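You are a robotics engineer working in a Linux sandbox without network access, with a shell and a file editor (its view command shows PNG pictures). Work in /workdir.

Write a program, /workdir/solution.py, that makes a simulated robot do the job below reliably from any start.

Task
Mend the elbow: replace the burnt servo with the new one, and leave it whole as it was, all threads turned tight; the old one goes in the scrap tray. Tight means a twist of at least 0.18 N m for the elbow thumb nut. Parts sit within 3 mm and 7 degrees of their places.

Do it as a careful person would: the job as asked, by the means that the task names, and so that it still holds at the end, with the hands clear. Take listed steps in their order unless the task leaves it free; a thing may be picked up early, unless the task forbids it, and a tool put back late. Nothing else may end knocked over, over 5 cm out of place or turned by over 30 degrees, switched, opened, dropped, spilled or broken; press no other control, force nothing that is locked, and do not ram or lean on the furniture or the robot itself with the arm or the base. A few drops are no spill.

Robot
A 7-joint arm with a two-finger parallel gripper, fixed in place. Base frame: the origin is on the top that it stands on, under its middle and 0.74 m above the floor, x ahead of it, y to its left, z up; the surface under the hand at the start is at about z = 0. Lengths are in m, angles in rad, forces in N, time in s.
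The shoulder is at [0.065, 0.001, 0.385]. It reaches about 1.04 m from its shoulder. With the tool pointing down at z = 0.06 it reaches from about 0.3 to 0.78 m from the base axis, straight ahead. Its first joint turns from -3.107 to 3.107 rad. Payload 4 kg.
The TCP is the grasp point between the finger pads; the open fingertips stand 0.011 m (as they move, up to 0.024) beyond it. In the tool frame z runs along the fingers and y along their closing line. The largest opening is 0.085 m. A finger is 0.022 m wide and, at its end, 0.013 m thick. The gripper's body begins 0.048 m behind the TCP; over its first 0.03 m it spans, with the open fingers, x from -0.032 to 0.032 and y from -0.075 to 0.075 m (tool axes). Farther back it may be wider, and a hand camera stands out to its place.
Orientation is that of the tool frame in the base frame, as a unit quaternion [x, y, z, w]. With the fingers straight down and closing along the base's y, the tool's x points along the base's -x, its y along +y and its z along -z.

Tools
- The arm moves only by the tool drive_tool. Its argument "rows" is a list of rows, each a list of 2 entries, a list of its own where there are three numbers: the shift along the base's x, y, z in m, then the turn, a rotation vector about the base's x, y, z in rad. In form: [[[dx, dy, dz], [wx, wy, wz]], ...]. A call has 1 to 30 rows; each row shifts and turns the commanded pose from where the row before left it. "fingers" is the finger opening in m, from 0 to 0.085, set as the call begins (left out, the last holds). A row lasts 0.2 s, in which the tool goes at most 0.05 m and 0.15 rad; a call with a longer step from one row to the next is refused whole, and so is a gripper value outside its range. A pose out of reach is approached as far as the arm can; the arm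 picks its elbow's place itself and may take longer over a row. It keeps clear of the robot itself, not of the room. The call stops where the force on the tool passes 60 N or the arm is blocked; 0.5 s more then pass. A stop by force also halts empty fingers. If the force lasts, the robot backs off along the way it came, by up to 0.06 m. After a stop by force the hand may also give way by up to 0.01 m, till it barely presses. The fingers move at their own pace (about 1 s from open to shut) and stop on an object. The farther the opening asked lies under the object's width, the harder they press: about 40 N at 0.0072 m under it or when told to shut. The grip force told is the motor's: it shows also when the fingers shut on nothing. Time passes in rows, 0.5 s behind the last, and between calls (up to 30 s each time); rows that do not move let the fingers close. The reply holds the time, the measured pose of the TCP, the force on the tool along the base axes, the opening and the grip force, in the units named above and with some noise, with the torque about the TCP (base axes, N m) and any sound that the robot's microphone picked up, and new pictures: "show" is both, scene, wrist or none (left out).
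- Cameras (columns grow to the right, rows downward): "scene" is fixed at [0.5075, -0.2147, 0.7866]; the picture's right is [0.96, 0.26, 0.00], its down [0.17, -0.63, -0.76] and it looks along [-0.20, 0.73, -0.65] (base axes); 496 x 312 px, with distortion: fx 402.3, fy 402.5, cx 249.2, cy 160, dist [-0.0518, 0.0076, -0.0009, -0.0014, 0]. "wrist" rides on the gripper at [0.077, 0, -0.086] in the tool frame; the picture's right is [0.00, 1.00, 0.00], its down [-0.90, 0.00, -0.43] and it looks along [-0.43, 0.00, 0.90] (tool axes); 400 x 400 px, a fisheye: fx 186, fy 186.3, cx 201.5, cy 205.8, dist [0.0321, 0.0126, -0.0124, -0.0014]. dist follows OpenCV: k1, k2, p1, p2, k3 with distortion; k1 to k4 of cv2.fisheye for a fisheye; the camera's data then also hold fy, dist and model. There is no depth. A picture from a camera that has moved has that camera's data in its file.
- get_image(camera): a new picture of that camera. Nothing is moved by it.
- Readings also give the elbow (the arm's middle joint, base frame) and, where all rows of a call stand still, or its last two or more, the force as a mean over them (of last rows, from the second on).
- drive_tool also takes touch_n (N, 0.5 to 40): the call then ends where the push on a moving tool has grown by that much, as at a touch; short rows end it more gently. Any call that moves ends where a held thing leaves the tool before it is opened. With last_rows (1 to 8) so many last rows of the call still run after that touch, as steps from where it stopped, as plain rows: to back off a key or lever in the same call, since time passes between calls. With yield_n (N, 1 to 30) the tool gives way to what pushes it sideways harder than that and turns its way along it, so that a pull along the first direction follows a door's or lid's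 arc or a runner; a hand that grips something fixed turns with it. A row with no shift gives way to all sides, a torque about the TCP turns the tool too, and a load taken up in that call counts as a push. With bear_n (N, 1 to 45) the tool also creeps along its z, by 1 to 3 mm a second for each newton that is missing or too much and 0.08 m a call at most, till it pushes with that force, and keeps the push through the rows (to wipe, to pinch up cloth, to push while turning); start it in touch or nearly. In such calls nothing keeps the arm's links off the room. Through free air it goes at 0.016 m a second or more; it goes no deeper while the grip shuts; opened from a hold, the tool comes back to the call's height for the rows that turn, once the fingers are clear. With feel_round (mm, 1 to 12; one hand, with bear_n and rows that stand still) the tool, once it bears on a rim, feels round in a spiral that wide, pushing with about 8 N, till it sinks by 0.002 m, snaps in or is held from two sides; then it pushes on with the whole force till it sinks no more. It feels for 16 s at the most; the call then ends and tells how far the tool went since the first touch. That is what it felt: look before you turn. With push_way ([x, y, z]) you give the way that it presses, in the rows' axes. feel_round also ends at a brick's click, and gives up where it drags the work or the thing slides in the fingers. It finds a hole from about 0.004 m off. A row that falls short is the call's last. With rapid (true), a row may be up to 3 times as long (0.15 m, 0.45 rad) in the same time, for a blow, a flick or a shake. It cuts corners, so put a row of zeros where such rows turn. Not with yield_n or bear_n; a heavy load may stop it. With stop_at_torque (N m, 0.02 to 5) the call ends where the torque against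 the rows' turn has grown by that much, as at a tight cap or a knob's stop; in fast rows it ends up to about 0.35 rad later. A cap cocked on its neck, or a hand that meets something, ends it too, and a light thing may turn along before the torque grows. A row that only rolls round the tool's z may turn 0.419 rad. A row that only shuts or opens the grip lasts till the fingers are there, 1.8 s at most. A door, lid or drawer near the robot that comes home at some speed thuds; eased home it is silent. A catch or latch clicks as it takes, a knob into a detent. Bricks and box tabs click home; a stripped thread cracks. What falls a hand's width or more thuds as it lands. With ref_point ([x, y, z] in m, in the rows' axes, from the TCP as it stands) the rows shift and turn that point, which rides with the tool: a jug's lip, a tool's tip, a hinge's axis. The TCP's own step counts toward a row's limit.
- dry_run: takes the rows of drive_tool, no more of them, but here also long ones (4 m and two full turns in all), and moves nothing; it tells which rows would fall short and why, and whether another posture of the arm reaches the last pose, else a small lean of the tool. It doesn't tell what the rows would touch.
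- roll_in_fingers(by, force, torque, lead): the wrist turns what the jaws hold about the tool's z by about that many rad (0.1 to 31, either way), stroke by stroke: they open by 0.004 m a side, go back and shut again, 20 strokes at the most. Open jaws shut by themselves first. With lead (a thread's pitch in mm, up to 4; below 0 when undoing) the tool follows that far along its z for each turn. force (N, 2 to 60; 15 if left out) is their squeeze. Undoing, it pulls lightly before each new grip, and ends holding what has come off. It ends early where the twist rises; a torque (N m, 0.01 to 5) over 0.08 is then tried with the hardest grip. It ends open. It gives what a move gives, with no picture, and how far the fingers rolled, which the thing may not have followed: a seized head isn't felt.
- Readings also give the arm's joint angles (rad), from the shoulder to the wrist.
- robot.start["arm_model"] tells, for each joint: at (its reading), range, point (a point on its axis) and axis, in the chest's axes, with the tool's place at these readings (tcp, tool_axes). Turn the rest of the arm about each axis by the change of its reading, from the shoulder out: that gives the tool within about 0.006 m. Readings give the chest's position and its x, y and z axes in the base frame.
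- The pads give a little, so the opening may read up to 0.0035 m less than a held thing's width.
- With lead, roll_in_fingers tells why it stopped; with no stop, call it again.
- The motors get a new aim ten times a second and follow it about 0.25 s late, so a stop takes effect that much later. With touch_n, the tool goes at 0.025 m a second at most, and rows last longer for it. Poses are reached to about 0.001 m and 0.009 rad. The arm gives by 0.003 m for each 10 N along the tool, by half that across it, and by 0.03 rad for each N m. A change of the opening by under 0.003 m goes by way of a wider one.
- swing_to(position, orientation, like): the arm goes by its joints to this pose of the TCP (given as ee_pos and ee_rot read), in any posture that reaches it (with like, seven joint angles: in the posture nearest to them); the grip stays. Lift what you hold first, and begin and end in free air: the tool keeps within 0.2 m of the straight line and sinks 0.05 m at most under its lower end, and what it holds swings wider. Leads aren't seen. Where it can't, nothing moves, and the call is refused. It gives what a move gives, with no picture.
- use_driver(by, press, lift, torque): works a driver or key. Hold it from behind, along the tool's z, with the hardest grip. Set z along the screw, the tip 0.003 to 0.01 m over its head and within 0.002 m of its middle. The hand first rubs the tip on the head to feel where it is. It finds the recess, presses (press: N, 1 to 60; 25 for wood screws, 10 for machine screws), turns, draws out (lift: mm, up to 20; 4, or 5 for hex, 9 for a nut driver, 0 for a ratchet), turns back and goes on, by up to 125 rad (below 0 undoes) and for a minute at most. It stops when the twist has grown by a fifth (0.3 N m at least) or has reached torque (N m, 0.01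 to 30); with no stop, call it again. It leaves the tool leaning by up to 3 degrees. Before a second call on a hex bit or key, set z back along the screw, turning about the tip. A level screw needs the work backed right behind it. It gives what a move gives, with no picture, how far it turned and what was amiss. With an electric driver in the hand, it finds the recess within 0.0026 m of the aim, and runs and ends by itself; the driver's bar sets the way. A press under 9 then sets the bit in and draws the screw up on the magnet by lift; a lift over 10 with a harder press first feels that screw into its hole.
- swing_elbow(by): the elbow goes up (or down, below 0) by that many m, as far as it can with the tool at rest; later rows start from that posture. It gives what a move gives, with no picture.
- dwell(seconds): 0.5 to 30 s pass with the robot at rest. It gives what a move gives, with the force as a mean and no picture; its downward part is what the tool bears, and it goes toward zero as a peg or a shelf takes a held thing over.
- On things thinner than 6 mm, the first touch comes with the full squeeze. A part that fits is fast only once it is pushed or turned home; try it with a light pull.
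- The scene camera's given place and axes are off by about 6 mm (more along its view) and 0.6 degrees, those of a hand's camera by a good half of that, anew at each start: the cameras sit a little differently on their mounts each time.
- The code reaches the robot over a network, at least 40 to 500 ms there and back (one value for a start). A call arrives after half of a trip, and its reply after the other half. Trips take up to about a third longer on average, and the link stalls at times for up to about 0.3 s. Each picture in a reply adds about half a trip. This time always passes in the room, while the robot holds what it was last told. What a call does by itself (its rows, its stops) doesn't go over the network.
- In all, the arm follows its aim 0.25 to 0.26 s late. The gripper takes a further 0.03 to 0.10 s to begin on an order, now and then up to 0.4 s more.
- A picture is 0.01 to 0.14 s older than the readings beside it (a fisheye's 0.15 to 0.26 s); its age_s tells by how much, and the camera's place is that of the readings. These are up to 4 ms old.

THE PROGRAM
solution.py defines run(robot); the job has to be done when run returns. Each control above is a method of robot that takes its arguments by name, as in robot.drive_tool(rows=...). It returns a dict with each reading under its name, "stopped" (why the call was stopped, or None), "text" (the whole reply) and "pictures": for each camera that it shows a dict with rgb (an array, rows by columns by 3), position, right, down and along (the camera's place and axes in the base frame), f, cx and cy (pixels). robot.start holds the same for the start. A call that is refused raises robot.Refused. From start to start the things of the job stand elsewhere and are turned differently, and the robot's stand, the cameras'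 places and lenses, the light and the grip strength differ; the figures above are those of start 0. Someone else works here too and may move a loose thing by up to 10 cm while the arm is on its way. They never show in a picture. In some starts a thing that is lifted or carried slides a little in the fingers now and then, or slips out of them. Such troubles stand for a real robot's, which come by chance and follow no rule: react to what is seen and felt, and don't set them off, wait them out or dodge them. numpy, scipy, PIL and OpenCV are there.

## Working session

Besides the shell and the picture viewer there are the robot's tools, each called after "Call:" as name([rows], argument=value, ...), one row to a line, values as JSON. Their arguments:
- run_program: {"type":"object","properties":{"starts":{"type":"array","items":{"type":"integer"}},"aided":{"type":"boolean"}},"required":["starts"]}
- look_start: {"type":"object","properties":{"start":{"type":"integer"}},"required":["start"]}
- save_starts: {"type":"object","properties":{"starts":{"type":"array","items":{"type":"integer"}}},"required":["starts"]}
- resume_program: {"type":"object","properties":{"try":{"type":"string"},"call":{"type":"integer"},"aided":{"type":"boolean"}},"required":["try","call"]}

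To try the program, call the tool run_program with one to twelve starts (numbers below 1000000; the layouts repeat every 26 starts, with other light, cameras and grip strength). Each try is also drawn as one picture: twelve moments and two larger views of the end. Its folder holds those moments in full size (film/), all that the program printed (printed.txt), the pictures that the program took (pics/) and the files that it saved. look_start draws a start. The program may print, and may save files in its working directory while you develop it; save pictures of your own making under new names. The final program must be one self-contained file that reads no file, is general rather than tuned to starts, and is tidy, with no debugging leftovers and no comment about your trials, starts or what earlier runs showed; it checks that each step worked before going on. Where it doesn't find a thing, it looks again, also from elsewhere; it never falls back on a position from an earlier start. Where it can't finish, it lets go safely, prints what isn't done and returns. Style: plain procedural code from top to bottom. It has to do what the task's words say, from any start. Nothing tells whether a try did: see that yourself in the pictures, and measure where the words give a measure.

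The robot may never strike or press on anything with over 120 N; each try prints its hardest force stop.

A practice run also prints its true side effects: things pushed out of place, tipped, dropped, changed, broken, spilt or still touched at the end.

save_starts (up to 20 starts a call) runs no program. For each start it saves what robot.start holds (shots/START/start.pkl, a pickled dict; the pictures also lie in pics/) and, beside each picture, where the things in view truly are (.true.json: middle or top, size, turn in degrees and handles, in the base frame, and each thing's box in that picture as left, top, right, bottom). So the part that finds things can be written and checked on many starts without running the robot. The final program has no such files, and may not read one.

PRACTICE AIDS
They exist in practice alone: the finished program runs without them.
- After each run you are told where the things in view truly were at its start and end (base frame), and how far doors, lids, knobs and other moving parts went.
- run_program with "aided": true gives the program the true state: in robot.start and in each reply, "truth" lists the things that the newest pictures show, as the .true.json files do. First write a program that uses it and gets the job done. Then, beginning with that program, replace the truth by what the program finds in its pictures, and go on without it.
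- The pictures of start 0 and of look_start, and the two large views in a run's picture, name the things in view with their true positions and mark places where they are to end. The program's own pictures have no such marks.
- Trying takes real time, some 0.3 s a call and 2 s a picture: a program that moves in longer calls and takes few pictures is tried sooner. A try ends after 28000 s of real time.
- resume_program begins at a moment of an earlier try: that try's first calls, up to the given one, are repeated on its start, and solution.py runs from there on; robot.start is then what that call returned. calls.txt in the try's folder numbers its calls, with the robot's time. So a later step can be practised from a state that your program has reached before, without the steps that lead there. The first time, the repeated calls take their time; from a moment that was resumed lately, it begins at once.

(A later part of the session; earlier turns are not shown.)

```bash
cd /workdir; ls; ls runs | tail -5; wc -l dev/p*.py solution.py; grep -n "in_the_open" -r dev/p*.py
```

```text
dev
pics
runs
shots
solution.py
start0
056_start323
056_start324
056_start325
056_start326
056_start327
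   237 dev/p1_model.py
   277 dev/p2_see.py
   327 dev/p3_move.py
   370 dev/p4_find.py
   570 dev/p5_job.py
    12 dev/photos.py
     9 dev/pic.py
  1781 solution.py
  3583 total
dev/p4_find.py:30:def in_the_open(job, part):
dev/p5_job.py:418:        if not in_the_open(job, part) and grasp(job, part):
dev/p5_job.py:420:        if in_the_open(job, part):
```

```bash
cd /workdir; cat dev/p5_job.py
```

```text
# ---------------------------------------------------------------- choosing grips and places

SLACK = 0.017
GENTLE_SQUEEZE = 0.0035
TRIES = 12
LEANS = np.array([frame(turn=(roll, 0, 0)) @ pointing_down(pitch=pitch)
                  for roll, pitch in grid(np.linspace(-0.7, 0.7, 15), np.linspace(-1.2, 1.2, 25))])
EASY_LEAN, SLIGHT_LEAN = 0.65, 0.33
NUDGES = [(0, 0), (0.0012, 0), (-0.0012, 0), (0, 0.0012), (0, -0.0012)]


def seat_tool(job, part, grip):
    """The tool's pose that puts a part, held so, on its seat; a nut may be turned any way."""
    turns = np.arange(0, 2 * PI, PI / 12) if part.screwed else [0]
    return min((seat_of(job, part) @ frame(yaw=yaw) @ inverse(grip) for yaw in turns), key=lambda t: abs(twist(t)))


def suits_seat(job, part, grip, width, room):
    """Whether the hand, holding the part so, can bring it to its seat and open there."""
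    tool = seat_tool(job, part, grip)
    return (abs(twist(tool)) < MOST_TWIST and tool[2, 2] < -0.99
            and clearance(job, room, tool, points_on(hand_shape(width + SLACK / 2)))[0] > 0)


def fits_round(job, room, tool, opening):
    """Whether the open fingers have room at this pose, and haven't been stopped on the way to it before."""
    blocked = any(distance(tool, old) < 0.008 and abs(tool[:3, 1] @ old[:3, 1]) > 0.95 for old in job.blocked)
    return not blocked and clearance(job, room, tool, points_on(hand_shape(opening)[:2]))[0] > 0


def tries_at(job, tool):
    return sum(distance(tool, old) < 0.015 and angle(tool, old) < 0.4 for old in job.tried)


def upright_grips(job, part):
    """The ways to grip a part where it stands: a cost, its pose in the tool frame, its width, the opening.

    The horn is best held with its pins one behind the other, as the camera then sees exactly how it is turned.
    """
    room, options = room_among(job, things(job, but=part)), []
    for (yaw, width), spot, pitch, slack in product(part.grips, part.spots, (0, -0.3, 0.3), (SLACK, SLACK / 2)):
        height = part.rise - PAD + 0.011 * abs(pitch)
        tool = within_reach(part.pose @ pointing_down(*spot, height, yaw, pitch) @ frame(z=-PAD))
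        grip = inverse(tool) @ part.pose
        gap = clearance(job, room, tool, points_on(hand_shape(width + slack)))[0]
        cost = 30 * max(0.02 - gap, 0) + 2 * abs(pitch) + 4 * abs(grip[1, 2]) + 15 * np.hypot(*spot)
        cost += 0.1 * abs(twist(tool)) + 0.1 * abs(twist(seat_tool(job, part, grip))) + 0.4 * (slack < SLACK)
        cost += 0 if suits_seat(job, part, grip, width, room) else 1
        cost += 0.5 * (part.shape is HORN and abs(grip[0, 1]) < 0.9)
        square = abs(twist(tool)) < MOST_TWIST and abs(grip[1, 2]) < 0.17
        if square and gap > -0.015 and fits_round(job, room, tool, width + slack):
            options.append((cost, grip, width, width + slack))
    return options


def best_lean(part, grip, hand, most=PI):
    """The lean of the tool, and its cost, that sets a part, held so, on the bench so that it best drops upright."""
    ups, lean = LEANS[:, 2, :3].T, PI - tilt(LEANS)
    drop = np.min(apply(grip, points_on(part.shape)) @ ups, 0) - np.min(hand @ ups, 0)
    left = tilt(LEANS @ grip)
    cost = np.maximum(left, 0.2 + 0.5 * left) + 0.45 * lean ** 2 + 30 * np.maximum(drop, 0) + 9 * (drop > 0.01)
    cost += 99 * (lean > most)
    return LEANS[np.argmin(cost)], cost.min()


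def side_grips(part, pose):
    """The ways to grip a part that lies in the open; those that let the hand turn it farthest up cost least."""
    body, floor, options = part.shape[0], apply(pose, points_on(part.shape))[:, 2].min(), []
    skin = np.vstack([at_height(piece.outline, z) for piece in part.shape if piece.z1 > piece.z0
                      for z in np.linspace(piece.z0, piece.z1, 9)])
    uphill = np.arctan2(pose[2, 1], pose[2, 0]) if part.round else 0
    ways = [pose[:3, :3] @ way for way in (UP, -UP, *(frame(yaw=uphill + yaw)[:3, 1] for yaw, _ in part.grips))]
    for way, spot in product([way for way in ways if abs(way[2]) < 0.72], part.spots):
        upright = pointing_down(*apply(pose, [*spot, (body.z0 + body.z1) / 2]), np.arctan2(-way[0], way[1]))
        x, y, _ = apply(inverse(upright) @ pose, skin).T
        left, right = np.percentile(y[abs(x) < 0.015], [0, 100])
        upright, width = upright @ frame(y=(left + right) / 2), right - left
        fingers, hand = points_on(hand_shape(width)[:2]), points_on(hand_shape(width + SLACK) + WRIST)
        for pitch, lift in product(np.linspace(-0.6, 0.6, 13), (0, 0.006, 0.012)):
            tool = upright @ frame(turn=(0, pitch, 0)) @ frame(z=-PAD)
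            tool = raised(tool, lift + max(floor + 0.003 - apply(tool, np.vstack([fingers, hand]))[:, 2].min(), 0))
            grip = inverse(tool) @ pose
            x, y, z = apply(grip, skin).T
            between = y[(abs(x) < 0.009) & (z < finger_reach(width) - 0.002)]
            if len(between) > 5 and np.ptp(between) > width - 0.005:
                cost = 0 if part.shape is BURNT_SERVO else best_lean(part, grip, hand)[1]
                cost += 0.45 * pitch ** 2 + 0.3 * abs(way[2]) + 2 * np.hypot(*spot) + 10 * lift
                options.append((cost + 40 * (width - np.ptp(between)), grip, np.ptp(between), width + SLACK))
    return options


def fallen_grips(job, part):
    """The ways to grip a part that has fallen over, as far as there is room for them where it lies."""
    room, options = room_among(job, things(job, but=part)), []
    for cost, grip, width, opening in side_grips(part, part.pose):
        tool = part.pose @ inverse(grip)
        gap = clearance(job, room, tool, points_on(hand_shape(opening) + WRIST))[0]
        if gap > -0.012 and at_ease(job, tool[None])[0] and fits_round(job, room, tool, opening):
            options.append((cost + 0.05 * abs(twist(tool)) + 20 * max(0.01 - gap, 0) + (gap < 0), grip, width, opening))
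    return options


def spots_for(job, posture):
    """Poses of the held part all over the bench; a hand that leans far for it does so in the plane of the arm."""
    tool = posture @ inverse(job.grip)
    if PI - tilt(tool) < EASY_LEAN:
        places = grid(np.arange(-0.45, 0.45, 0.015), np.arange(-0.3, 0.3, 0.01), [0])
        turns = heading(job.aim) - heading(job.jig @ tool) + np.arange(8) * PI / 4
        return job.jig @ spread(places, yaws(turns) @ posture)
    turns = yaws(np.array([0, PI]) - np.arctan2(tool[1, 2], tool[0, 2])) @ frame(*-tool[:2, 3]) @ posture
    ahead = spread(grid(np.arange(0.3, 0.7, 0.01), [0], [0]), turns)
    planes = frame(*FIRST_AXIS) @ yaws(bearing(job.jig) + np.arange(-1, 1, 0.02))
    return np.concatenate(planes[:, None] @ ahead)


def twist_needed(job, part, poses):
    """How far the wrist has to turn, at the least, to take a part that stands at these poses to its seat."""
    hands = [pointing_down(yaw=yaw) for yaw, width in part.grips if width == part.grips[0][1]]
    twists = [np.maximum(abs(twist(poses @ hand)), abs(twist(seat_of(job, part) @ hand))) for hand in hands]
    return np.min(twists, 0) * (tilt(poses) < 0.1)


def free_spot(job, posture, drop, regrip, opening):
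    """A pose on the bare bench where the held part can be set down in a posture, drop, and be gripped again.

    It lies close by, with room all round, and the way to it leads over the jig as little as may be; or it is None.
    """
    part, here = job.held, job.aim @ job.grip
    known, new_servo = things(job), job.parts[-1]
    if part is not new_servo and on_bench(job, new_servo):
        known.append(([solid(disc(45), 0, 44)], new_servo.pose))
    room = room_among(job, known)
    hand = apply(inverse(job.grip), points_on(hand_shape(job.width + SLACK) + WRIST))
    next_hand = points_on(hand_shape(opening) + WRIST if leans(regrip) else hand_shape(opening)[:-1])
    later = np.vstack([points_on(part.shape), apply(inverse(regrip), next_hand)])
    points = np.vstack([points_on(part.shape), hand, apply(drop, later)])
    spots = spots_for(job, posture)
    tools, next_tools = spots @ inverse(job.grip), spots @ drop @ inverse(regrip)
    usable = (radius(tools) > 0.29) & (bearing(tools) < MAST_BEARING) & at_ease(job, tools)
    usable &= at_ease(job, next_tools) | ~leans(next_tools)
    spots, tools = spots[usable], tools[usable]
    lowest = points[apply(posture, points)[:, 2] < 0.016]
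    margin = job.margin[cells_of(job, apply_each(spots, lowest[::3]))[:2]].min(1)
    spots, tools, margin = spots[margin > 0.01], tools[margin > 0.01], margin[margin > 0.01]
    gap = np.concatenate([clearance(job, room, some, points) for some in np.array_split(spots, 10)])
    ways = spots[:, :3, 3] - here[:3, 3]
    over_jig = sum(depth_in(JIG[0], apply(inverse(job.jig), here[:3, 3] + share * ways)) > -0.01
                   for share in np.linspace(0, 1, 20)) / 20
    spins = abs(twist(tools) - last_joint(job))
    cost = np.linalg.norm(ways[:, :2], axis=1) * (1 + 2 * over_jig) + 0.1 * spins
    cost += 20 * np.maximum(0.03 - gap, 0) + 3 * np.maximum(abs(radius(tools) - 0.51) - 0.16, 0)
    cost += 8 * np.maximum(0.045 - margin, 0) + np.maximum(0.15 - margin, 0)
    cost += 3 * np.maximum(twist_needed(job, part, spots @ drop) - 2.4, 0)
    return next((spots[k] for k in np.argsort(cost)[:200:10] if gap[k] > 0.004 and can_reach(job, tools[k])), None)


# ---------------------------------------------------------------- handling parts

def fit_in_hand(job, view, grip, leeway):
    pose, share, _ = fit([view], job.held.shape, view.tool @ grip, leeway, axes=view.tool @ frame(z=PAD))
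    return inverse(view.tool) @ (by_pins(view, pose) if job.held.shape is HORN else pose), share


def watch(job):
    """Measure how the held part lies in the fingers. False if it has slid, or is gone."""
    if not holds(job):
        return False
    view, before = look(job), job.grip
    sag = 0.04 if len(job.held.shape[0].outline) > 100 else 0.008
    job.grip, share = fit_in_hand(job, view, before, [0.0003, 0.001, 0.002, 0.015, sag, 0.05])
    slides = [frame(*shift) for shift in grid([-0.007, 0, 0.007], [0], [-0.009, -0.003, 0.003, 0.009])]
    slides += [frame(z=0.02, turn=(0, pitch, 0)) @ frame(z=-0.02) for pitch in (-0.4, -0.25, -0.1, 0.1, 0.25, 0.4)]
    slid, best = max((fit_in_hand(job, view, slide @ before, [0.003, 0.001, 0.003, 0.015, 0.06, 0.05])
                      for slide in slides), key=lambda result: result[1])
    if best > share + 0.15:
        job.grip = slid
    return max(share, best) > 0.45 and distance(job.grip, before) < 0.003 and angle(job.grip, before) < 0.1


def let_go(job):
    """Open the fingers and draw the hand back from the part."""
    part, job.held = job.held, None
    part.pose = tool_pose(job.reply) @ job.grip
    set_fingers(job, job.width + SLACK)
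    move(job, job.aim @ frame(z=-0.05), step=0.012)


def note_loss(job):
    """The held part has left the fingers: find where it has come to rest."""
    part, job.held = job.held, None
    part.pose = tool_pose(job.reply) @ job.grip
    rise(job, max(job.aim[2, 3], 0.16))
    set_fingers(job, 0.07)
    find(job, part)


def roll(job, **how):
    take_reply(job, job.robot.roll_in_fingers(**how))
    return job.reply["text"]


def unscrew(job):
    """Turn the nut between the fingers off its stud; False if it isn't held in the end."""
    return any("come off" in roll(job, by=-31, force=25, torque=0.6, lead=-1) for _ in range(5))


def tighten(job):
    """Run the nut down its stud and give it a last firm turn; False if the twist never rises."""
    if not any("rose to the torque" in roll(job, by=31, force=15, torque=0.25, lead=1) for _ in range(4)):
        return False
    roll(job, by=1, force=15, torque=0.33, lead=1)
    return True


def way_out(job, part):
    """The level shift that brings a part farthest into the open; the scrap stays in its tray."""
    if part.shape is BURNT_SERVO and in_tray(job, part):
        return frame(*(job.tray[:2, 3] - middle_of(part)[:2]))
    room, body = room_among(job, things(job, but=part)), points_on(part.shape) + 0.002 * UP
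    ways = np.array([[frame(*length * way) @ part.pose for length in (0.01, 0.02, 0.035)] for way in NORMALS])
    margins = np.minimum(job.margin[cells_of(job, ways[..., :3, 3])[:2]] - 0.02, 0.2 - abs(radius(ways) - 0.5))
    gaps = np.minimum(clearance(job, room, ways, body).reshape(margins.shape), margins)
    headroom = clearance(job, room, ways[:, -1], apply(inverse(part.pose), [middle_of(part) + 0.06 * UP]))
    return ways[np.argmax(np.minimum(gaps, 10 * gaps).sum(1) + headroom), -1] @ inverse(part.pose)


def drag(job, part, shift):
    """Press on a part with the shut fingers and slide it over the bench."""
    room, hand, tip = room_among(job, things(job, but=part)), points_on(hand_shape(0) + WRIST), finger_reach(0)
    body, presses = apply(part.pose, np.vstack([rims_of(piece) for piece in part.shape])), []
    for spot, yaw, pitch in product(part.spots[np.hypot(*part.spots.T) < 0.03], ANGLES, np.linspace(-0.6, 0.6, 5)):
        place = apply(part.pose, [*spot, part.shape[0].z1 / 2])[:2]
        top = body[np.linalg.norm(body[:, :2] - place, axis=1) < 0.024, 2].max()
        tool = within_reach(pointing_down(*place, top + 0.011 * abs(pitch), yaw, pitch) @ frame(z=-tip), (0, 0, tip))
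        gap = clearance(job, room, [tool, shift @ tool], hand).min()
        if gap > -0.01 and (at_ease(job, tool[None])[0] if pitch else abs(twist(tool)) < MOST_TWIST):
            cost = 100 * (max(0.01 - gap, 0) + top) + 10 * np.hypot(*spot) + 0.1 * abs(twist(tool)) + abs(pitch)
            presses.append((cost + 0.5 * tries_at(job, tool), tool))
    presses.sort(key=lambda press: press[0])
    set_fingers(job, 0)
    tool = next((tool for _, tool in presses[:40] if can_reach(job, tool)), None)
    if tool is None or on_seat(job, part, part.lead):
        raise RuntimeError(f"the {part.name} is out of the hand's reach")
    job.tried.append(tool)
    if travel(job, raised(tool, 0.015)):
        move(job, raised(tool, -0.008), step=0.002, touch_n=3)
        move(job, shift @ job.aim, step=0.002, bear_n=6, push_way=[0, 0, -1])
        part.pose = shift @ part.pose
    move(job, raised(job.aim, 0.06), step=0.02)
    set_fingers(job, 0.06)
    relocate(job, part)


def close_in(job, part):
    """Bring the open fingers round the part, looking at it on the way. False if they don't get there."""
    options = (fallen_grips if has_fallen(part) else upright_grips)(job, part)
    options.sort(key=lambda option: option[0] + 0.5 * tries_at(job, part.pose @ inverse(option[1])))
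    option = next((option for option in options[:40] if can_reach(job, part.pose @ inverse(option[1]))), None)
    if option is None:
        drag(job, part, way_out(job, part))
        return False
    _, job.grip, job.width, opening = option
    job.tried.append(part.pose @ inverse(job.grip))
    set_fingers(job, opening)
    views = []
    for height in (0.06, 0):
        was, tool = part.pose, raised(part.pose @ inverse(job.grip), height)
        if height:
            arrived = travel(job, tool)
        else:
            arrived = move(job, tool, step=0.004, touch_n=4) or distance(job.aim, tool) < 0.003
        views.append(look(job))
        seen = confirm(job, part, views[-1:]) or (
            not has_fallen(part) and search(job, part, views) if height else is_hidden(job, part, views[-1]))
        unmoved = seen and distance(was, part.pose) < (0.015 if height else 0.004) and angle(was, part.pose) < 0.3
        if not (arrived and unmoved):
            if unmoved and not on_seat(job, part, part.lead):
                job.blocked.append(raised(tool, -height))
            rise(job, tool[2, 3] + 0.06)
            if not seen:
                find(job, part)
            return False
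    return confirm(job, part, views) or is_hidden(job, part, views[-1])


def grasp(job, part):
    """Grip the part, unscrewing it if need be; stand it up instead if it must stand and has fallen. True if held."""
    if part.pose is None:
        find(job, part)
    if not close_in(job, part):
        return False
    job.grip, part.placed = inverse(tool_pose(job.reply)) @ part.pose, False
    threaded = part.screwed and on_seat(job, part, part.lead)
    if threaded and not unscrew(job):
        rise(job, job.aim[2, 3] + 0.06)
        return False
    set_fingers(job, 0)
    job.held = part
    if not holds(job):
        job.blocked += [] if on_seat(job, part, part.lead) else [job.aim]
        let_go(job)
        return False
    set_fingers(job, job.reply["gripper_width"] - GENTLE_SQUEEZE)
    if has_fallen(part) and part.shape is not BURNT_SERVO:
        put_down(job)
        return False
    leeway = [0.0003, 0.0015, 0.003 if threaded else 0.001, 0.02, 0.01, 0.08]
    job.grip, _ = fit_in_hand(job, look(job), job.grip, leeway)
    return True


def resting_side(part, posture):
    """The direction, in the part's frame, that points up once it has been let go in a posture."""
    up = posture[2, :3]
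    level = np.r_[up[:2], 0] / max(np.hypot(*up[:2]), 1e-6)
    sides = np.array([level, level, np.sign(up[2]) * UP]) if part.round else np.diag(np.sign(up))
    return sides[np.argmax(sides @ up / part.size * [1, 1, 0.78])]


def landing(job, most):
    """The posture in which the held part can be set down, the hand leaning so far at most, and how it then drops."""
    if not leans(job.grip):
        return np.eye(4), np.eye(4)
    body, hand = points_on(job.held.shape), points_on(hand_shape(job.width + SLACK) + WRIST)
    posture = best_lean(job.held, job.grip, hand, most)[0] @ job.grip
    posture[:3, 3] -= apply(posture, job.held.middle)
    posture[2, 3] -= apply(posture, np.vstack([body, apply(inverse(job.grip), hand)]))[:, 2].min()
    foot, up = min(apply(posture, body), key=lambda point: point[2]), posture[:3, :3] @ resting_side(job.held, posture)
    drop = turned_about(foot, np.cross(up, UP) / np.sinc(np.arccos(min(up[2], 1)) / PI))
    return posture, inverse(posture) @ drop @ posture


def regrips(job, rest):
    """The grips, with their openings, for which the held part is to have room once it rests in some posture."""
    part, (yaw, width) = job.held, job.held.grips[0]
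    if part.screwed and not leans(job.grip):
        return [(job.grip, width + SLACK)]
    if tilt(rest) < 0.1:
        return [(inverse(pointing_down(z=part.rise, yaw=yaw)), width + SLACK)]
    options = [(grip, opening) for _, grip, _, opening in sorted(side_grips(part, rest), key=lambda option: option[0])]
    other_way_round = [option for option in options if option[0][1, :3] @ options[0][0][1, :3] < -0.9]
    from_above = inverse(plumb(rest @ inverse(job.grip))) @ rest
    return [*options[:1], *other_way_round[:1], (from_above, job.width + SLACK)]


def place_for(job):
    """Where to set the held part down, and its pose at rest. If it can't be stood up, it is laid for a better grip."""
    upside_down = tilt(job.held.pose) > 2.2
    for most in (PI, EASY_LEAN, SLIGHT_LEAN):
        posture, drop = landing(job, most)
        if upside_down or tilt(posture @ drop) < 0.1 or most == SLIGHT_LEAN:
            for regrip, opening in regrips(job, posture @ drop):
                spot = free_spot(job, posture, drop, regrip, opening)
                if spot is not None:
                    return spot, spot @ drop
    raise RuntimeError(f"there is no room on the bench for the {job.held.name}")


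def put_down(job):
    """Set the held part on the bare bench, as nearly upright as the hand can turn it, and see how it stands."""
    part, upright = job.held, not leans(job.grip)
    for _ in range(TRIES):
        if not holds(job):
            return note_loss(job)
        spot, rest = place_for(job)
        if travel(job, raised(spot @ inverse(job.grip), 0.025)):
            if upright:
                watch(job)
            tool = spot @ inverse(job.grip)
            if holds(job):
                move(job, raised(tool, -0.012), step=0.002, touch_n=2.5)
            if holds(job) and job.aim[2, 3] < tool[2, 3] + 0.012:
                let_go(job)
                part.pose = rest
                return relocate(job, part) if upright else find(job, part)
        if holds(job):
            job.unknown[footprint(job, apply(spot, points_on(part.shape)))] = 0.1
    raise RuntimeError(f"the {part.name} can't be set down")


def takes_thread(job):
    """Give the held nut a first turn while bearing on it, and try with a light pull whether its thread has taken."""
    take_reply(job, job.robot.drive_tool(rows=[[[0, 0, 0], [0, 0, -0.2]]] * 10, fingers=0, bear_n=5))
    pressed = job.aim
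    for force in (5, 7):
        move(job, raised(pressed, 0.01), step=0.001, touch_n=force)
    return holds(job) and distance(tool_pose(job.reply), pressed) < 0.002


def insert(job):
    """Lower the held part onto its seat. False if it has slid in the fingers or doesn't go in."""
    part = job.held
    if not (suits_seat(job, part, job.grip, job.width, room_among(job, things(job)))
            and travel(job, raised(seat_tool(job, part, job.grip), part.lead + 0.012))):
        return False
    for nudge in NUDGES:
        if not watch(job):
            return False
        tool, lowest = seat_tool(job, part, job.grip) @ frame(*nudge), job.aim[2, 3]
        for height, force in ((part.lead + 0.007, 4), (part.lead + 0.003, 4), (-0.005, 4), (-0.005, 8)):
            move(job, raised(tool, height), step=0.003 if height > 0 else 0.001, touch_n=force)
            lowest = min(lowest, job.aim[2, 3])
            if not holds(job):
                return False
        if takes_thread(job) if part.screwed else lowest < tool[2, 3] + 0.002:
            return True
        move(job, raised(job.aim, tool[2, 3] + part.lead + 0.012 - job.aim[2, 3]), step=0.003, touch_n=15)
    return False


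# ---------------------------------------------------------------- the steps of the job

def take_off(job, part):
    """Take a part off the jig and leave it on the bench, in the open if there is room."""
    for _ in range(TRIES):
        if not in_the_open(job, part) and grasp(job, part):
            put_down(job)
        if in_the_open(job, part):
            return
    if not on_bench(job, part):
        raise RuntimeError(f"the {part.name} doesn't come off")


def in_tray(job, part):
    if part.pose is None or job.tray is None:
        return False
    return np.all(np.abs(apply(inverse(job.tray), middle_of(part))) < [0.06, 0.045, 0.035])


def tray_tool(job):
    """The tool's pose that sets the held part in the middle of the tray, the fingers along its long side."""
    tool = landing(job, 0.01)[0] @ inverse(job.grip)
    across = np.arctan2(tool[1, 1], tool[0, 1])
    tools = [job.tray @ frame(z=0.004, yaw=yaw - across) @ tool for yaw in (0, PI)]
    return within_reach(min(tools, key=lambda tool: abs(twist(tool))), job.grip[:3, 3])


def lay_in_tray(job):
    """Set the held part down in the tray, after seeing from close by that the tray still stands there."""
    part = job.held
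    for _ in range(TRIES):
        was = job.tray
        arrived = travel(job, raised(tray_tool(job), 0.07))
        if not holds(job):
            return note_loss(job)
        view = look(job)
        paint(view.clear, view, apply(view.tool @ job.grip, points_on(part.shape)), 0)
        if not sight_tray(job, [view]):
            find_tray(job)
        elif arrived and distance(was, job.tray) < 0.02:
            tool = tray_tool(job)
            move(job, raised(tool, 0.05))
            move(job, raised(tool, -0.015), step=0.003, touch_n=2.5)
            if job.aim[2, 3] < tool[2, 3] + 0.02:
                let_go(job)
                if tilt(part.pose) < 0.5:
                    part.pose = frame(*part.pose[:2, 3], job.tray[2, 3] + 0.004, yaw_of(part.pose))
                views, part.placed = [look(job)], True
                return sight_tray(job, views) and (confirm(job, part, views) or search(job, part, views))
    raise RuntimeError("the scrap tray can't be reached")


def scrap(job, part):
    """Take the burnt servo out and leave it in the tray."""
    for _ in range(TRIES):
        if not in_tray(job, part) and grasp(job, part):
            lay_in_tray(job)
        if in_tray(job, part):
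            return
    raise RuntimeError(f"the {part.name} doesn't get into the tray")


def fit_on_seat(job):
    """Set the held part on its seat, turn it tight if it is a nut, and see that it sits well."""
    part = job.held
    if not insert(job):
        return put_down(job)
    tight = not part.screwed or tighten(job)
    let_go(job)
    views = [look(job)]
    if not (confirm(job, part, views, seat_of(job, part)) or confirm(job, part, views)):
        find(job, part)
    part.placed = tight and on_seat(job, part, 0.002)


def put_on(job, part):
    """Take a part from the bench and fit it."""
    for _ in range(TRIES):
        if not part.placed and grasp(job, part):
            fit_on_seat(job)
        if part.placed:
            return
    raise RuntimeError(f"the {part.name} doesn't go onto its seat")


def check_tray(job, part):
    """See that the burnt servo still lies in the tray, and put it back if not. If it fell in, set it down anew."""
    for _ in range(TRIES // 2):
        find_tray(job)
        if part.pose is None or not confirm(job, part, [look(job)]):
            find(job, part)
        if part.placed and in_tray(job, part):
            return
        if grasp(job, part):
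            lay_in_tray(job)
    scrap(job, part)


def attempt(job, step, part):
    """Do a step that takes a part off. If the part falls out of sight or reach, it is left to be fetched later."""
    try:
        step(job, part)
    except RuntimeError:
        if job.held or on_seat(job, part, part.lead):
            raise


def mend(job):
    """Do what is still to be done of the job."""
    *nuts, bridge, forearm, horn, burnt_servo, new_servo = job.parts
    if not all(part.placed for part in (*nuts, new_servo)):
        for part in (*nuts, bridge, forearm, horn):
            attempt(job, take_off, part)
        for part in (*nuts, bridge, forearm, horn):
            take_off(job, part)
    attempt(job, scrap, burnt_servo)
    for part in (new_servo, horn, forearm, bridge, *nuts):
        put_on(job, part)
    check_tray(job, burnt_servo)


def stand_back(job):
    """Leave the hand open and empty, well over the bench."""
    if job.held and holds(job):
        try:
            put_down(job)
        except (RuntimeError, job.robot.Refused):
            if job.held:
                move(job, at_level(job.aim, 0), step=0.004, touch_n=3)
    if job.held:
        let_go(job)
    rise(job, 0.25)


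def report(job, trouble):
    *upper, burnt_servo, new_servo = job.parts
    undone = [] if in_tray(job, burnt_servo) else ["put the burnt servo in the scrap tray"]
    undone += [f"fit the {part.name}" for part in (new_servo, *upper[::-1]) if not part.placed]
    print(f"Stopped, as {trouble}. Not done: {'; '.join(undone) or 'the last look into the tray'}.")


def run(robot):
    job = SimpleNamespace(robot=robot, parts=new_parts(), mount=np.zeros(6), jig=None, tray=None, held=None,
                          tried=[], blocked=[])
    take_reply(job, robot.start)
    try:
        survey(job)
        try:
            mend(job)
        except Exception as trouble:
            print(f"Going over it once more, as {trouble}.")
            stand_back(job)
            ready_arm(job)
            mend(job)
        print("Done: the new servo is in, both nuts are tight, and the burnt servo is in the tray.")
    except Exception as trouble:
        report(job, trouble)
    stand_back(job)
```

```bash
cd /workdir; cat dev/p4_find.py; cat /tmp/op.py
```

```text
# ---------------------------------------------------------------- finding things

def seat_of(job, part):
    return job.jig @ frame(*part.seat)


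def on_seat(job, part, height):
    """Whether the part is in line with its seat and at most so far over it."""
    if part.pose is None:
        return False
    x, y, z = (inverse(seat_of(job, part)) @ part.pose)[:3, 3]
    turned = 0 if part.screwed else angle(seat_of(job, part), part.pose)
    return np.hypot(x, y) < 0.0025 and -0.005 < z < height and turned < 0.06


def has_fallen(part):
    return part.pose is not None and tilt(part.pose) > 0.1


def middle_of(part):
    return apply(part.pose, part.middle)


def on_bench(job, part):
    return part.pose is not None and not has_fallen(part) and cells_of(job, part.pose[:3, 3])[2] < 0.005


def in_the_open(job, part):
    """Whether the part stands on the bench, a finger's thickness from all other things."""
    room = room_among(job, things(job, but=part))
    return on_bench(job, part) and clearance(job, room, part.pose, points_on(part.shape))[0] > 0.012


def is_hidden(job, part, view):
    rims = apply(part.pose, rims_of(part.shape[0]))
    return hidden(rims, camera_pose(view)[:3, 3], things(job, but=part)).mean() > 0.5


def colour_inside(views, shape, pose):
    """How much of the shape's own colour shows just inside the rim of its top."""
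    body = shape[0]
    points = apply(pose, at_height(body.outline - 0.003 * body.normals, body.z1 - 0.002))
    pixels = [(view, project(view, points)) for view in views]
    return (sum(sample(view.clear * view.colours[body.colour], at).sum() for view, at in pixels)
            / max(sum(sample(view.clear, at).sum() for view, at in pixels), 0.3 * len(points)))


def measure(job, part, views, pose):
    """The part's exact pose near the given one, and the share of its edges that the pictures bear out."""
    others, colour = things(job, but=part), part.shape[0].colour
    if tilt(pose) > 0.1:
        leeway = [0.003, 0.003, 0.001, 0.03, 0.03, 0.08]
        pose, share, _ = fit(views, part.in_full, pose, leeway, frame(*apply(pose, part.middle)), others)
        return pose, share * (agreement(views, part.shape, pose[None], -0.001)[0] > 0.28)
    engaged = distance(pose, seat_of(job, part)) < 0.012
    leeway = [0.0005, 0.0005, 0.003, 0.01, 0.01, 0.04] if engaged else [0.003, 0.003, 0, 0, 0, 0.08]
    pose, share, _ = fit(views, part.shape, pose, leeway, others=others)
    if len(part.alike) > 1:
        turned = [pose @ frame(yaw=yaw) for yaw in part.alike]
        tint = [sum(sample(view.colours[colour], project(view, apply(each, part.marks))).mean() for view in views)
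                for each in turned]
        if np.min(tint) < tint[np.argmin(np.abs(part.alike))] - 0.2 * len(views):
            pose, share, _ = fit(views, part.shape, turned[np.argmin(tint)], leeway, others=others)
    if part.shape is HORN:
        pose = by_pins(views[-1], pose)
    return pose, share * (colour_inside(views, part.shape, pose) > 0.4)


def confirm(job, part, views, pose=None, least=0.43):
    """Whether the pictures show the part about at its last pose, or at the given one; if so, note it exactly."""
    pose, share = measure(job, part, views, part.pose if pose is None else pose)
    if share > least:
        part.pose = pose
    return share > least


def places_for(job, part, views, highest):
    """Where the part may lie: in plain sight on the bench or on a thing up to some height, where its colour shows."""
    heights = height_map(job, things(job, but=part))
    if part.pose is None:
        heights[(job.unknown > 0) & (job.unknown < 0.16)] = 0
    usable = (np.indices(MAP_SIZE) % 2 == 0).all(0) & (job.margin > 0) & (heights < highest)
    places = apply(job.jig, (MAP_POINTS + heights.reshape(-1, 1) * UP)[usable.ravel()])
    places = places[np.linalg.norm(places - FIRST_AXIS, axis=1) > 0.2]
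    for other in job.parts:
        both_dark = {part.shape[0].colour, other.shape[0].colour} <= {"dark", "scorched"}
        if both_dark and other is not part and other.pose is not None:
            places = places[np.linalg.norm(places - middle_of(other), axis=1) > 0.5 * other.size[0] + 0.008]
    places = places[showing(views, part.shape[0].colour, places + part.middle[2] * UP)]
    tops, in_sight = places[:, None] + part.shape[0].z1 * UP, np.zeros(len(places), bool)
    for view in views:
        rays = tops + np.linspace(0, 1, 80)[:, None] * (camera_pose(view)[:3, 3] - tops)
        rows, columns, z = cells_of(job, rays)
        in_sight |= np.all(z > heights[rows, columns], 1)
    return places[in_sight]


def as_it_pointed(part, pose, was):
    """The bridge looks the same from both ends: it is taken to point as nearly as may be the way that it did."""
    reversed_ends = part.shape is BRIDGE and was is not None and pose[:3, 1] @ was[:3, 1] < 0
    return pose @ frame(yaw=PI) if reversed_ends else pose


def search(job, part, views):
    """Whether the pictures show the part standing upright somewhere; if so, note the likeliest pose."""
    places, finds = places_for(job, part, views, 0.03), []
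    turns = [0] if part.round else np.arange(0, 2 * PI, PI / 15)
    was = 0 if part.pose is None else yaw_of(part.pose)
    for _ in range(4):
        pose, score = best_match(views, part.shape, spread(places, yaws(was + np.array(turns))))
        if score < 0.5:
            break
        places = places[np.linalg.norm(places - pose[:3, 3], axis=1) > 0.015]
        pose, share = measure(job, part, views, as_it_pointed(part, pose, part.pose))
        score = np.mean([agreement([view], part.shape, pose[None]) for view in views])
        if share > 0.55:
            finds.append((share + score - (0 if part.pose is None else distance(pose, part.pose)), pose))
    if finds:
        part.pose = max(finds, key=lambda find: find[0])[1]
    return bool(finds)


def lookouts(job, near):
    """Poses of the hand from which to search: over the given pose first, then along the whole bench."""
    close = hand_over(near, 0.22)
    room = clearance(job, room_among(job, things(job)), raised(close, -0.03), points_on(hand_shape(0.085)))[0]
    yield close if room > 0.02 else hand_over(near, LOOKOUT)
    for pose in (near, job.jig, job.jig @ frame(-0.25, -0.05), job.jig @ frame(0.3, -0.05)):
        for turned in (0, PI / 2, -PI / 2):
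            yield hand_over(pose, LOOKOUT, turned, farthest=0.6)


def centred(part):
    return shifted(part.shape, *-part.middle)


def postures(part, count):
    """Poses of the part's middle as it lies on any of its sides, turned to some count of directions."""
    sides = [frame(z=part.size[2] / 2)]
    sides += [frame(z=part.size[1 - k] / 2, turn=PI / 2 * np.eye(3)[k]) for k in (0, 1) if part.size[1 - k] < 0.06]
    return np.concatenate([yaws(np.arange(count) * PI / count) @ side for side in sides])


def glimpse(job, part, view, ruled_out, within):
    """The pose of the part's middle that best explains a picture, whichever way up it lies, or None."""
    places = places_for(job, part, [view], 0.098)
    if part.pose is not None:
        places = places[np.linalg.norm(places[:, :2] - middle_of(part)[:2], axis=1) < within]
    for place in ruled_out:
        places = places[np.linalg.norm(places[:, :2] - place[:2], axis=1) > 0.025]
    pose, score = best_match([view], centred(part), spread(places, postures(part, 6 if part.size.max() < 0.06 else 18)))
    return pose if score > 0.45 else None


def look_round(job, part):
    """Pictures of the place where a part is thought to be, from three sides and as close as there is room for."""
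    heights, views = cv2.dilate(height_map(job, things(job)), np.ones((13, 13))), []
    place, over, hand = middle_of(part), max(0.11, part.size.max()), points_on(hand_shape(0.085) + hand_shape(0))
    for turned in np.sign(last_joint(job) + 1e-6) * np.array([2.1, 0, -2.1]):
        tool = within_reach(hand_over(frame(*place), place[2] + over, turned, 1) @ frame(0.04), (-0.04, 0, over))
        tool = raised(tool, max(sinking(job, heights, tool[None], hand)[0] + 0.025, 0))
        if travel(job, tool):
            views.append(look(job))
    return views


def climb(job, part, views, middles, heights=None):
    """Better poses of the part's middle by ever smaller shifts and turns; given a map of heights, lying flat on it."""
    random, shape, count = np.random.default_rng(0), centred(part), len(middles)
    for step in np.geomspace(0.012, 0.001, 14):
        shifts, turns = random.normal(0, step, (2, count, 70, 3)) * random.random((2, count, 70, 1))
        turns *= max(2 / part.size.max(), 30) * (np.ones(3) if heights is None else UP)
        trials = np.repeat(middles, 70, 0)
        trials[:, :3, :3] = Rotation.from_rotvec(turns.reshape(-1, 3)).as_matrix() @ trials[:, :3, :3]
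        trials[:, :3, 3] += shifts.reshape(-1, 3)
        trials[::70] = middles
        if heights is not None:
            trials[:, 2, 3] += sinking(job, heights, trials, points_on(shape))
        scores = agreement(views, shape, trials, -0.001).reshape(count, 70)
        middles = trials[70 * np.arange(count) + np.argmax(scores, 1)]
    return middles[np.argsort(-scores.max(1))]


def aslant(part, views, guess):
    """The two likeliest poses of the part's middle near a guess, if it may be propped up on something."""
    steps, slopes = np.linspace(-0.03, 0.03, 7), np.linspace(-0.9, 0.9, 13)
    turns = [frame(yaw=yaw_of(guess), turn=slope * axis) for slope in slopes for axis in np.eye(3)[:2]]
    poses = spread(guess[:3, 3] + grid(steps, steps, np.arange(-0.01, 0.07, 0.01)), np.array(turns))
    return poses[np.argsort(-scores_of(views, centred(part), poses))[:2]]


def marks_seen(views, part, pose):
    """Above 0 if metal shows where the part's pins would be seen at this pose, below 0 if none does."""
    points, total = apply(pose, part.marks - 0.002 * UP), 0
    for view in views if len(points) else []:
        pixels = project(view, points)
        seen = sample(view.clear, pixels) * ~hidden(points, camera_pose(view)[:3, 3], [(part.shape[:1], pose)])
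        total += np.mean(seen * (sample(cv2.dilate(view.colours[part.metal], np.ones((2, 2))), pixels) - 0.3))
    return total / len(views)


def overlap(points, known):
    """How deep some points lie in the bench or in one of the known things."""
    deepest = 0
    for shape, pose in known:
        local = apply(inverse(pose), points)
        for piece in shape:
            depths = [depth_in(piece, local), piece.z1 - local[:, 2], local[:, 2] - piece.z0]
            deepest = max(deepest, np.min(depths, 0).max())
    return deepest


def likelihood(job, part, views, pose):
    """The part's exact pose near the given one, whichever way up, and how much speaks for it: about 1 to 2 if true."""
    others, body = things(job, but=part), points_on(part.shape)
    leeway = [0.003, 0.003, 0.002, 0.05, 0.05, 0.1]
    pose, share, _ = fit(views, part.in_full, pose, leeway, frame(*apply(pose, part.middle)), others)
    afloat = -sinking(job, height_map(job, others), pose[None], body)[0]
    sunk = max(-cells_of(job, apply(pose, body))[2].min(), overlap(apply(pose, body), others))
    score = 1.4 * share + 0.6 * agreement(views, part.shape, pose[None], -0.001)[0] + marks_seen(views, part, pose)
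    score -= min(40 * max(afloat, 0), 0.3) + 100 * max(sunk - 0.0015, 0)
    return pose, score + 0.1 * (abs(pose[2, :3]).max() > 0.995) - 0.02 * tilt(pose)


def is_blue(views, part, pose):
    points = apply(pose, at_height(part.shape[0].outline, part.middle[2] / 2))
    return max(sample(view.colours["blue"], project(view, points)).mean() for view in views) > 0.1


def is_taken(job, part, place):
    """Whether another part of the same kind is known to be at that place."""
    twins = [other for other in job.parts if other is not part and other.shape is part.shape]
    return any(other.pose is not None and np.linalg.norm(middle_of(other) - place) < 0.013 for other in twins)


def pose_from(job, part, views, guess):
    """The part's pose, whichever way up it lies, from pictures taken round a guess; None if it isn't there."""
    heights = cv2.erode(height_map(job, things(job, but=part)) * (job.unknown == 0), np.ones((3, 3)))
    seeds = frame(*guess[:2, 3], guess[2, 3] - part.size.min() / 2, yaw_of(guess)) @ postures(part, 4)
    flat = [climb(job, part, views, side, heights)[0] for side in np.split(seeds, len(seeds) // 4)]
    free = climb(job, part, views, np.concatenate([seeds, aslant(part, views, guess)]))
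    results = []
    for middle, flip in product([*flat, *free[:3]], PI * np.eye(4, 3)):
        turned = [middle @ frame(turn=flip) @ frame(*-part.middle) @ frame(yaw=yaw) for yaw in part.alike]
        results.append(likelihood(job, part, views, max(turned, key=lambda pose: marks_seen(views, part, pose))))
    for pose, _ in sorted(results, key=lambda result: -result[1])[:4]:
        results += [likelihood(job, part, views, frame(*0.005 * way) @ pose) for way in NORMALS[::4]]
    pose, score = max(results, key=lambda result: result[1])
    colour = np.mean([agreement([view], part.shape, pose[None], -0.001) for view in views])
    other_servo = part.metal == "brass" and is_blue(views, part, pose) != (part.shape is SERVO)
    if score + colour < 1.68 or other_servo or is_taken(job, part, apply(pose, part.middle)):
        return None
    if tilt(pose) > 0.1:
        return pose
    level = frame(*pose[:3, 3], yaw_of(pose))
    sunk = sinking(job, heights, level[None], points_on(part.shape))[0]
    return measure(job, part, views, raised(level, sunk if abs(sunk) < 0.003 else 0))[0]


def find(job, part):
    """Find a part that is not where it was thought to be, and see how it lies."""
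    was, ruled_out = part.pose, []
    for tool in lookouts(job, job.jig if was is None else was):
        if not travel(job, tool):
            continue
        view = look(job)
        fell_back = was is not None and distance(was, seat_of(job, part)) < 0.06
        if fell_back and confirm(job, part, [view], seat_of(job, part), 0.6):
            return
        for within in (0.15, 2):
            guess = glimpse(job, part, view, ruled_out, within)
            if guess is None:
                continue
            part.pose = guess @ frame(*-part.middle)
            views = look_round(job, part)
            part.pose = pose_from(job, part, views, guess) if views else None
            if part.pose is not None:
                part.pose = as_it_pointed(part, part.pose, was)
                return
            part.pose = was
            ruled_out.append(guess[:3, 3])
    part.pose = None
    raise RuntimeError(f"the {part.name} is nowhere to be seen")


def relocate(job, part):
    """See where a part stands that the hand has just left."""
    views = [look(job)]
    if has_fallen(part) or not (confirm(job, part, views) or search(job, part, views)):
        find(job, part)


def sight_tray(job, views):
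    """Whether the pictures show the tray; if so, note its pose."""
    places = apply(job.jig, grid(np.arange(-0.7, 0.7, 0.008), np.arange(-0.5, 0.5, 0.008), [0]))
    places = places[showing(views, "red", places + 0.02 * UP)]
    pose, score = best_match(views, TRAY, spread(places, yaws(np.arange(0, PI, PI / 15))), slack=0.005)
    if score > 0.45:
        guesses = [pose] if job.tray is None else [pose, job.tray]
        fits = [fit(views, TRAY, guess, [0.004, 0.004, 0, 0, 0, 0.06]) for guess in guesses]
        job.tray = max(fits, key=lambda result: result[1])[0]
    return score > 0.45


def find_tray(job):
    for tool in lookouts(job, job.jig if job.tray is None else job.tray):
        if travel(job, tool) and sight_tray(job, [look(job)]):
            return
    raise RuntimeError("the scrap tray is nowhere to be seen")


def sight_elbow(views, whole):
    """The jig's rough pose and how sure it is, from the orange forearm and what lies around it."""
    places = grid(np.arange(-0.9, 1, 0.008), np.arange(-0.95, 0.95, 0.008), [0])
    places = places[showing(views, "orange", places + 0.08 * UP)]
    pose, score = best_match(views, shifted(whole, -0.065, 0, 0), spread(places, yaws(np.arange(0, 2 * PI, PI / 18))))
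    return (None, 0) if pose is None else (pose @ frame(-0.065), score)


def calibrate(job, views, whole):
    """Fit the jig's pose and the error of the hand camera's mount to pictures taken at several yaws."""
    leeway = [0.005, 0.005, 0.0007, 0.002, 0.002, 0.03, 0.004, 0.004, 0.006, 0.008, 0.008, 0.008]
    job.jig, share, job.mount = fit(views, whole, job.jig, leeway, radii=(5, 4, 3, 2, 1.5, 1.5))
    for view in views:
        view.mount = job.mount
    return share > 0.6


def views_from(job, tools):
    return [look(job) for tool in tools if move(job, tool)]


def find_elbow(job, whole):
    """Find the elbow with the fixed camera or by looking around, and return pictures of it from above."""
    first = bearing(job.aim)
    for swing in (0, 0, 0.6, -0.6, 1.2, -1.2, 1.8, -1.8):
        job.reply = job.robot.drive_tool(rows=[STILL], show="both")
        sights = [sight_elbow([view_of(job.reply, camera, job.mount)], whole) for camera in ("scene", "wrist")]
        for pose, score in sorted(sights, key=lambda sight: -sight[1]):
            if score > 0.2:
                turns = np.sign(last_joint(job) + 1e-6) * np.array([PI / 2, 0, -PI / 2])
                views = views_from(job, [hand_over(pose, LOOKOUT, turned, farthest=0.62) for turned in turns])
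                job.jig, score = sight_elbow(views, whole)
                if len(views) > 1 and score > 0.25 and calibrate(job, views, whole):
                    return views, turns[::-1]
        move(job, hand_over(frame(*FIRST_AXIS, yaw=first + swing) @ frame(0.45), LOOKOUT + 0.01))
    raise RuntimeError("the elbow is nowhere to be seen")


def survey(job):
    """Find the elbow, the tray and the new servo, and map the bench."""
    *fitted, new_servo = job.parts
    whole = JIG + [piece for part in fitted for piece in shifted(part.shape, *part.seat)]
    set_fingers(job, 0.085)
    ready_arm(job)
    high, turns = find_elbow(job, whole)
    tools = [hand_over(job.jig, z, turned, farthest=0.7) for z, turned in zip((0.17, 0.2, 0.16), turns)]
    close = views_from(job, tools)
    if not calibrate(job, high + close, whole):
        raise RuntimeError("the elbow doesn't look as the leaflet shows it")
    for part in fitted:
        part.pose, part.placed = seat_of(job, part), True
    map_bench(job, high + close)
    if not sight_tray(job, high):
        find_tray(job)
    if not search(job, new_servo, high):
        find(job, new_servo)
    map_bench(job, high + close)
exec(open('/workdir/dev/all.py').read())
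import re
job, r, v = job_at('056_start320', 687); print('hidden', is_hidden(job, job.parts[4], v))
for run in [r.split('/')[1] for p in ('04[678]*', '05[356]*') for r in sorted(glob.glob('runs/' + p))]:
    L = open(f'runs/{run}/log.txt').read().split('\n')
    try: i = next(i for i, l in enumerate(L) if l.startswith('> scrap')); c = next(int(re.search(r'#(\d+)', l).group(1)) for l in L[i:] if 'show' in l)
    except StopIteration: continue
    job = job_at(run, c)[0]
    g = [int(1000 * clearance(job, room_among(job, things(job, but=p)), p.pose, points_on(p.shape))[0]) for p in job.parts[:5] if p.pose is not None]
    if min(g) < 22: print(run, g)
job = job_at('056_start320', 235)[0]; job.parts[1].pose = job.jig @ frame(0.05, 0.088); print([round(o[0], 2) for o in sorted(upright_grips(job, job.parts[1]), key=lambda o: o[0])[:5]])
```

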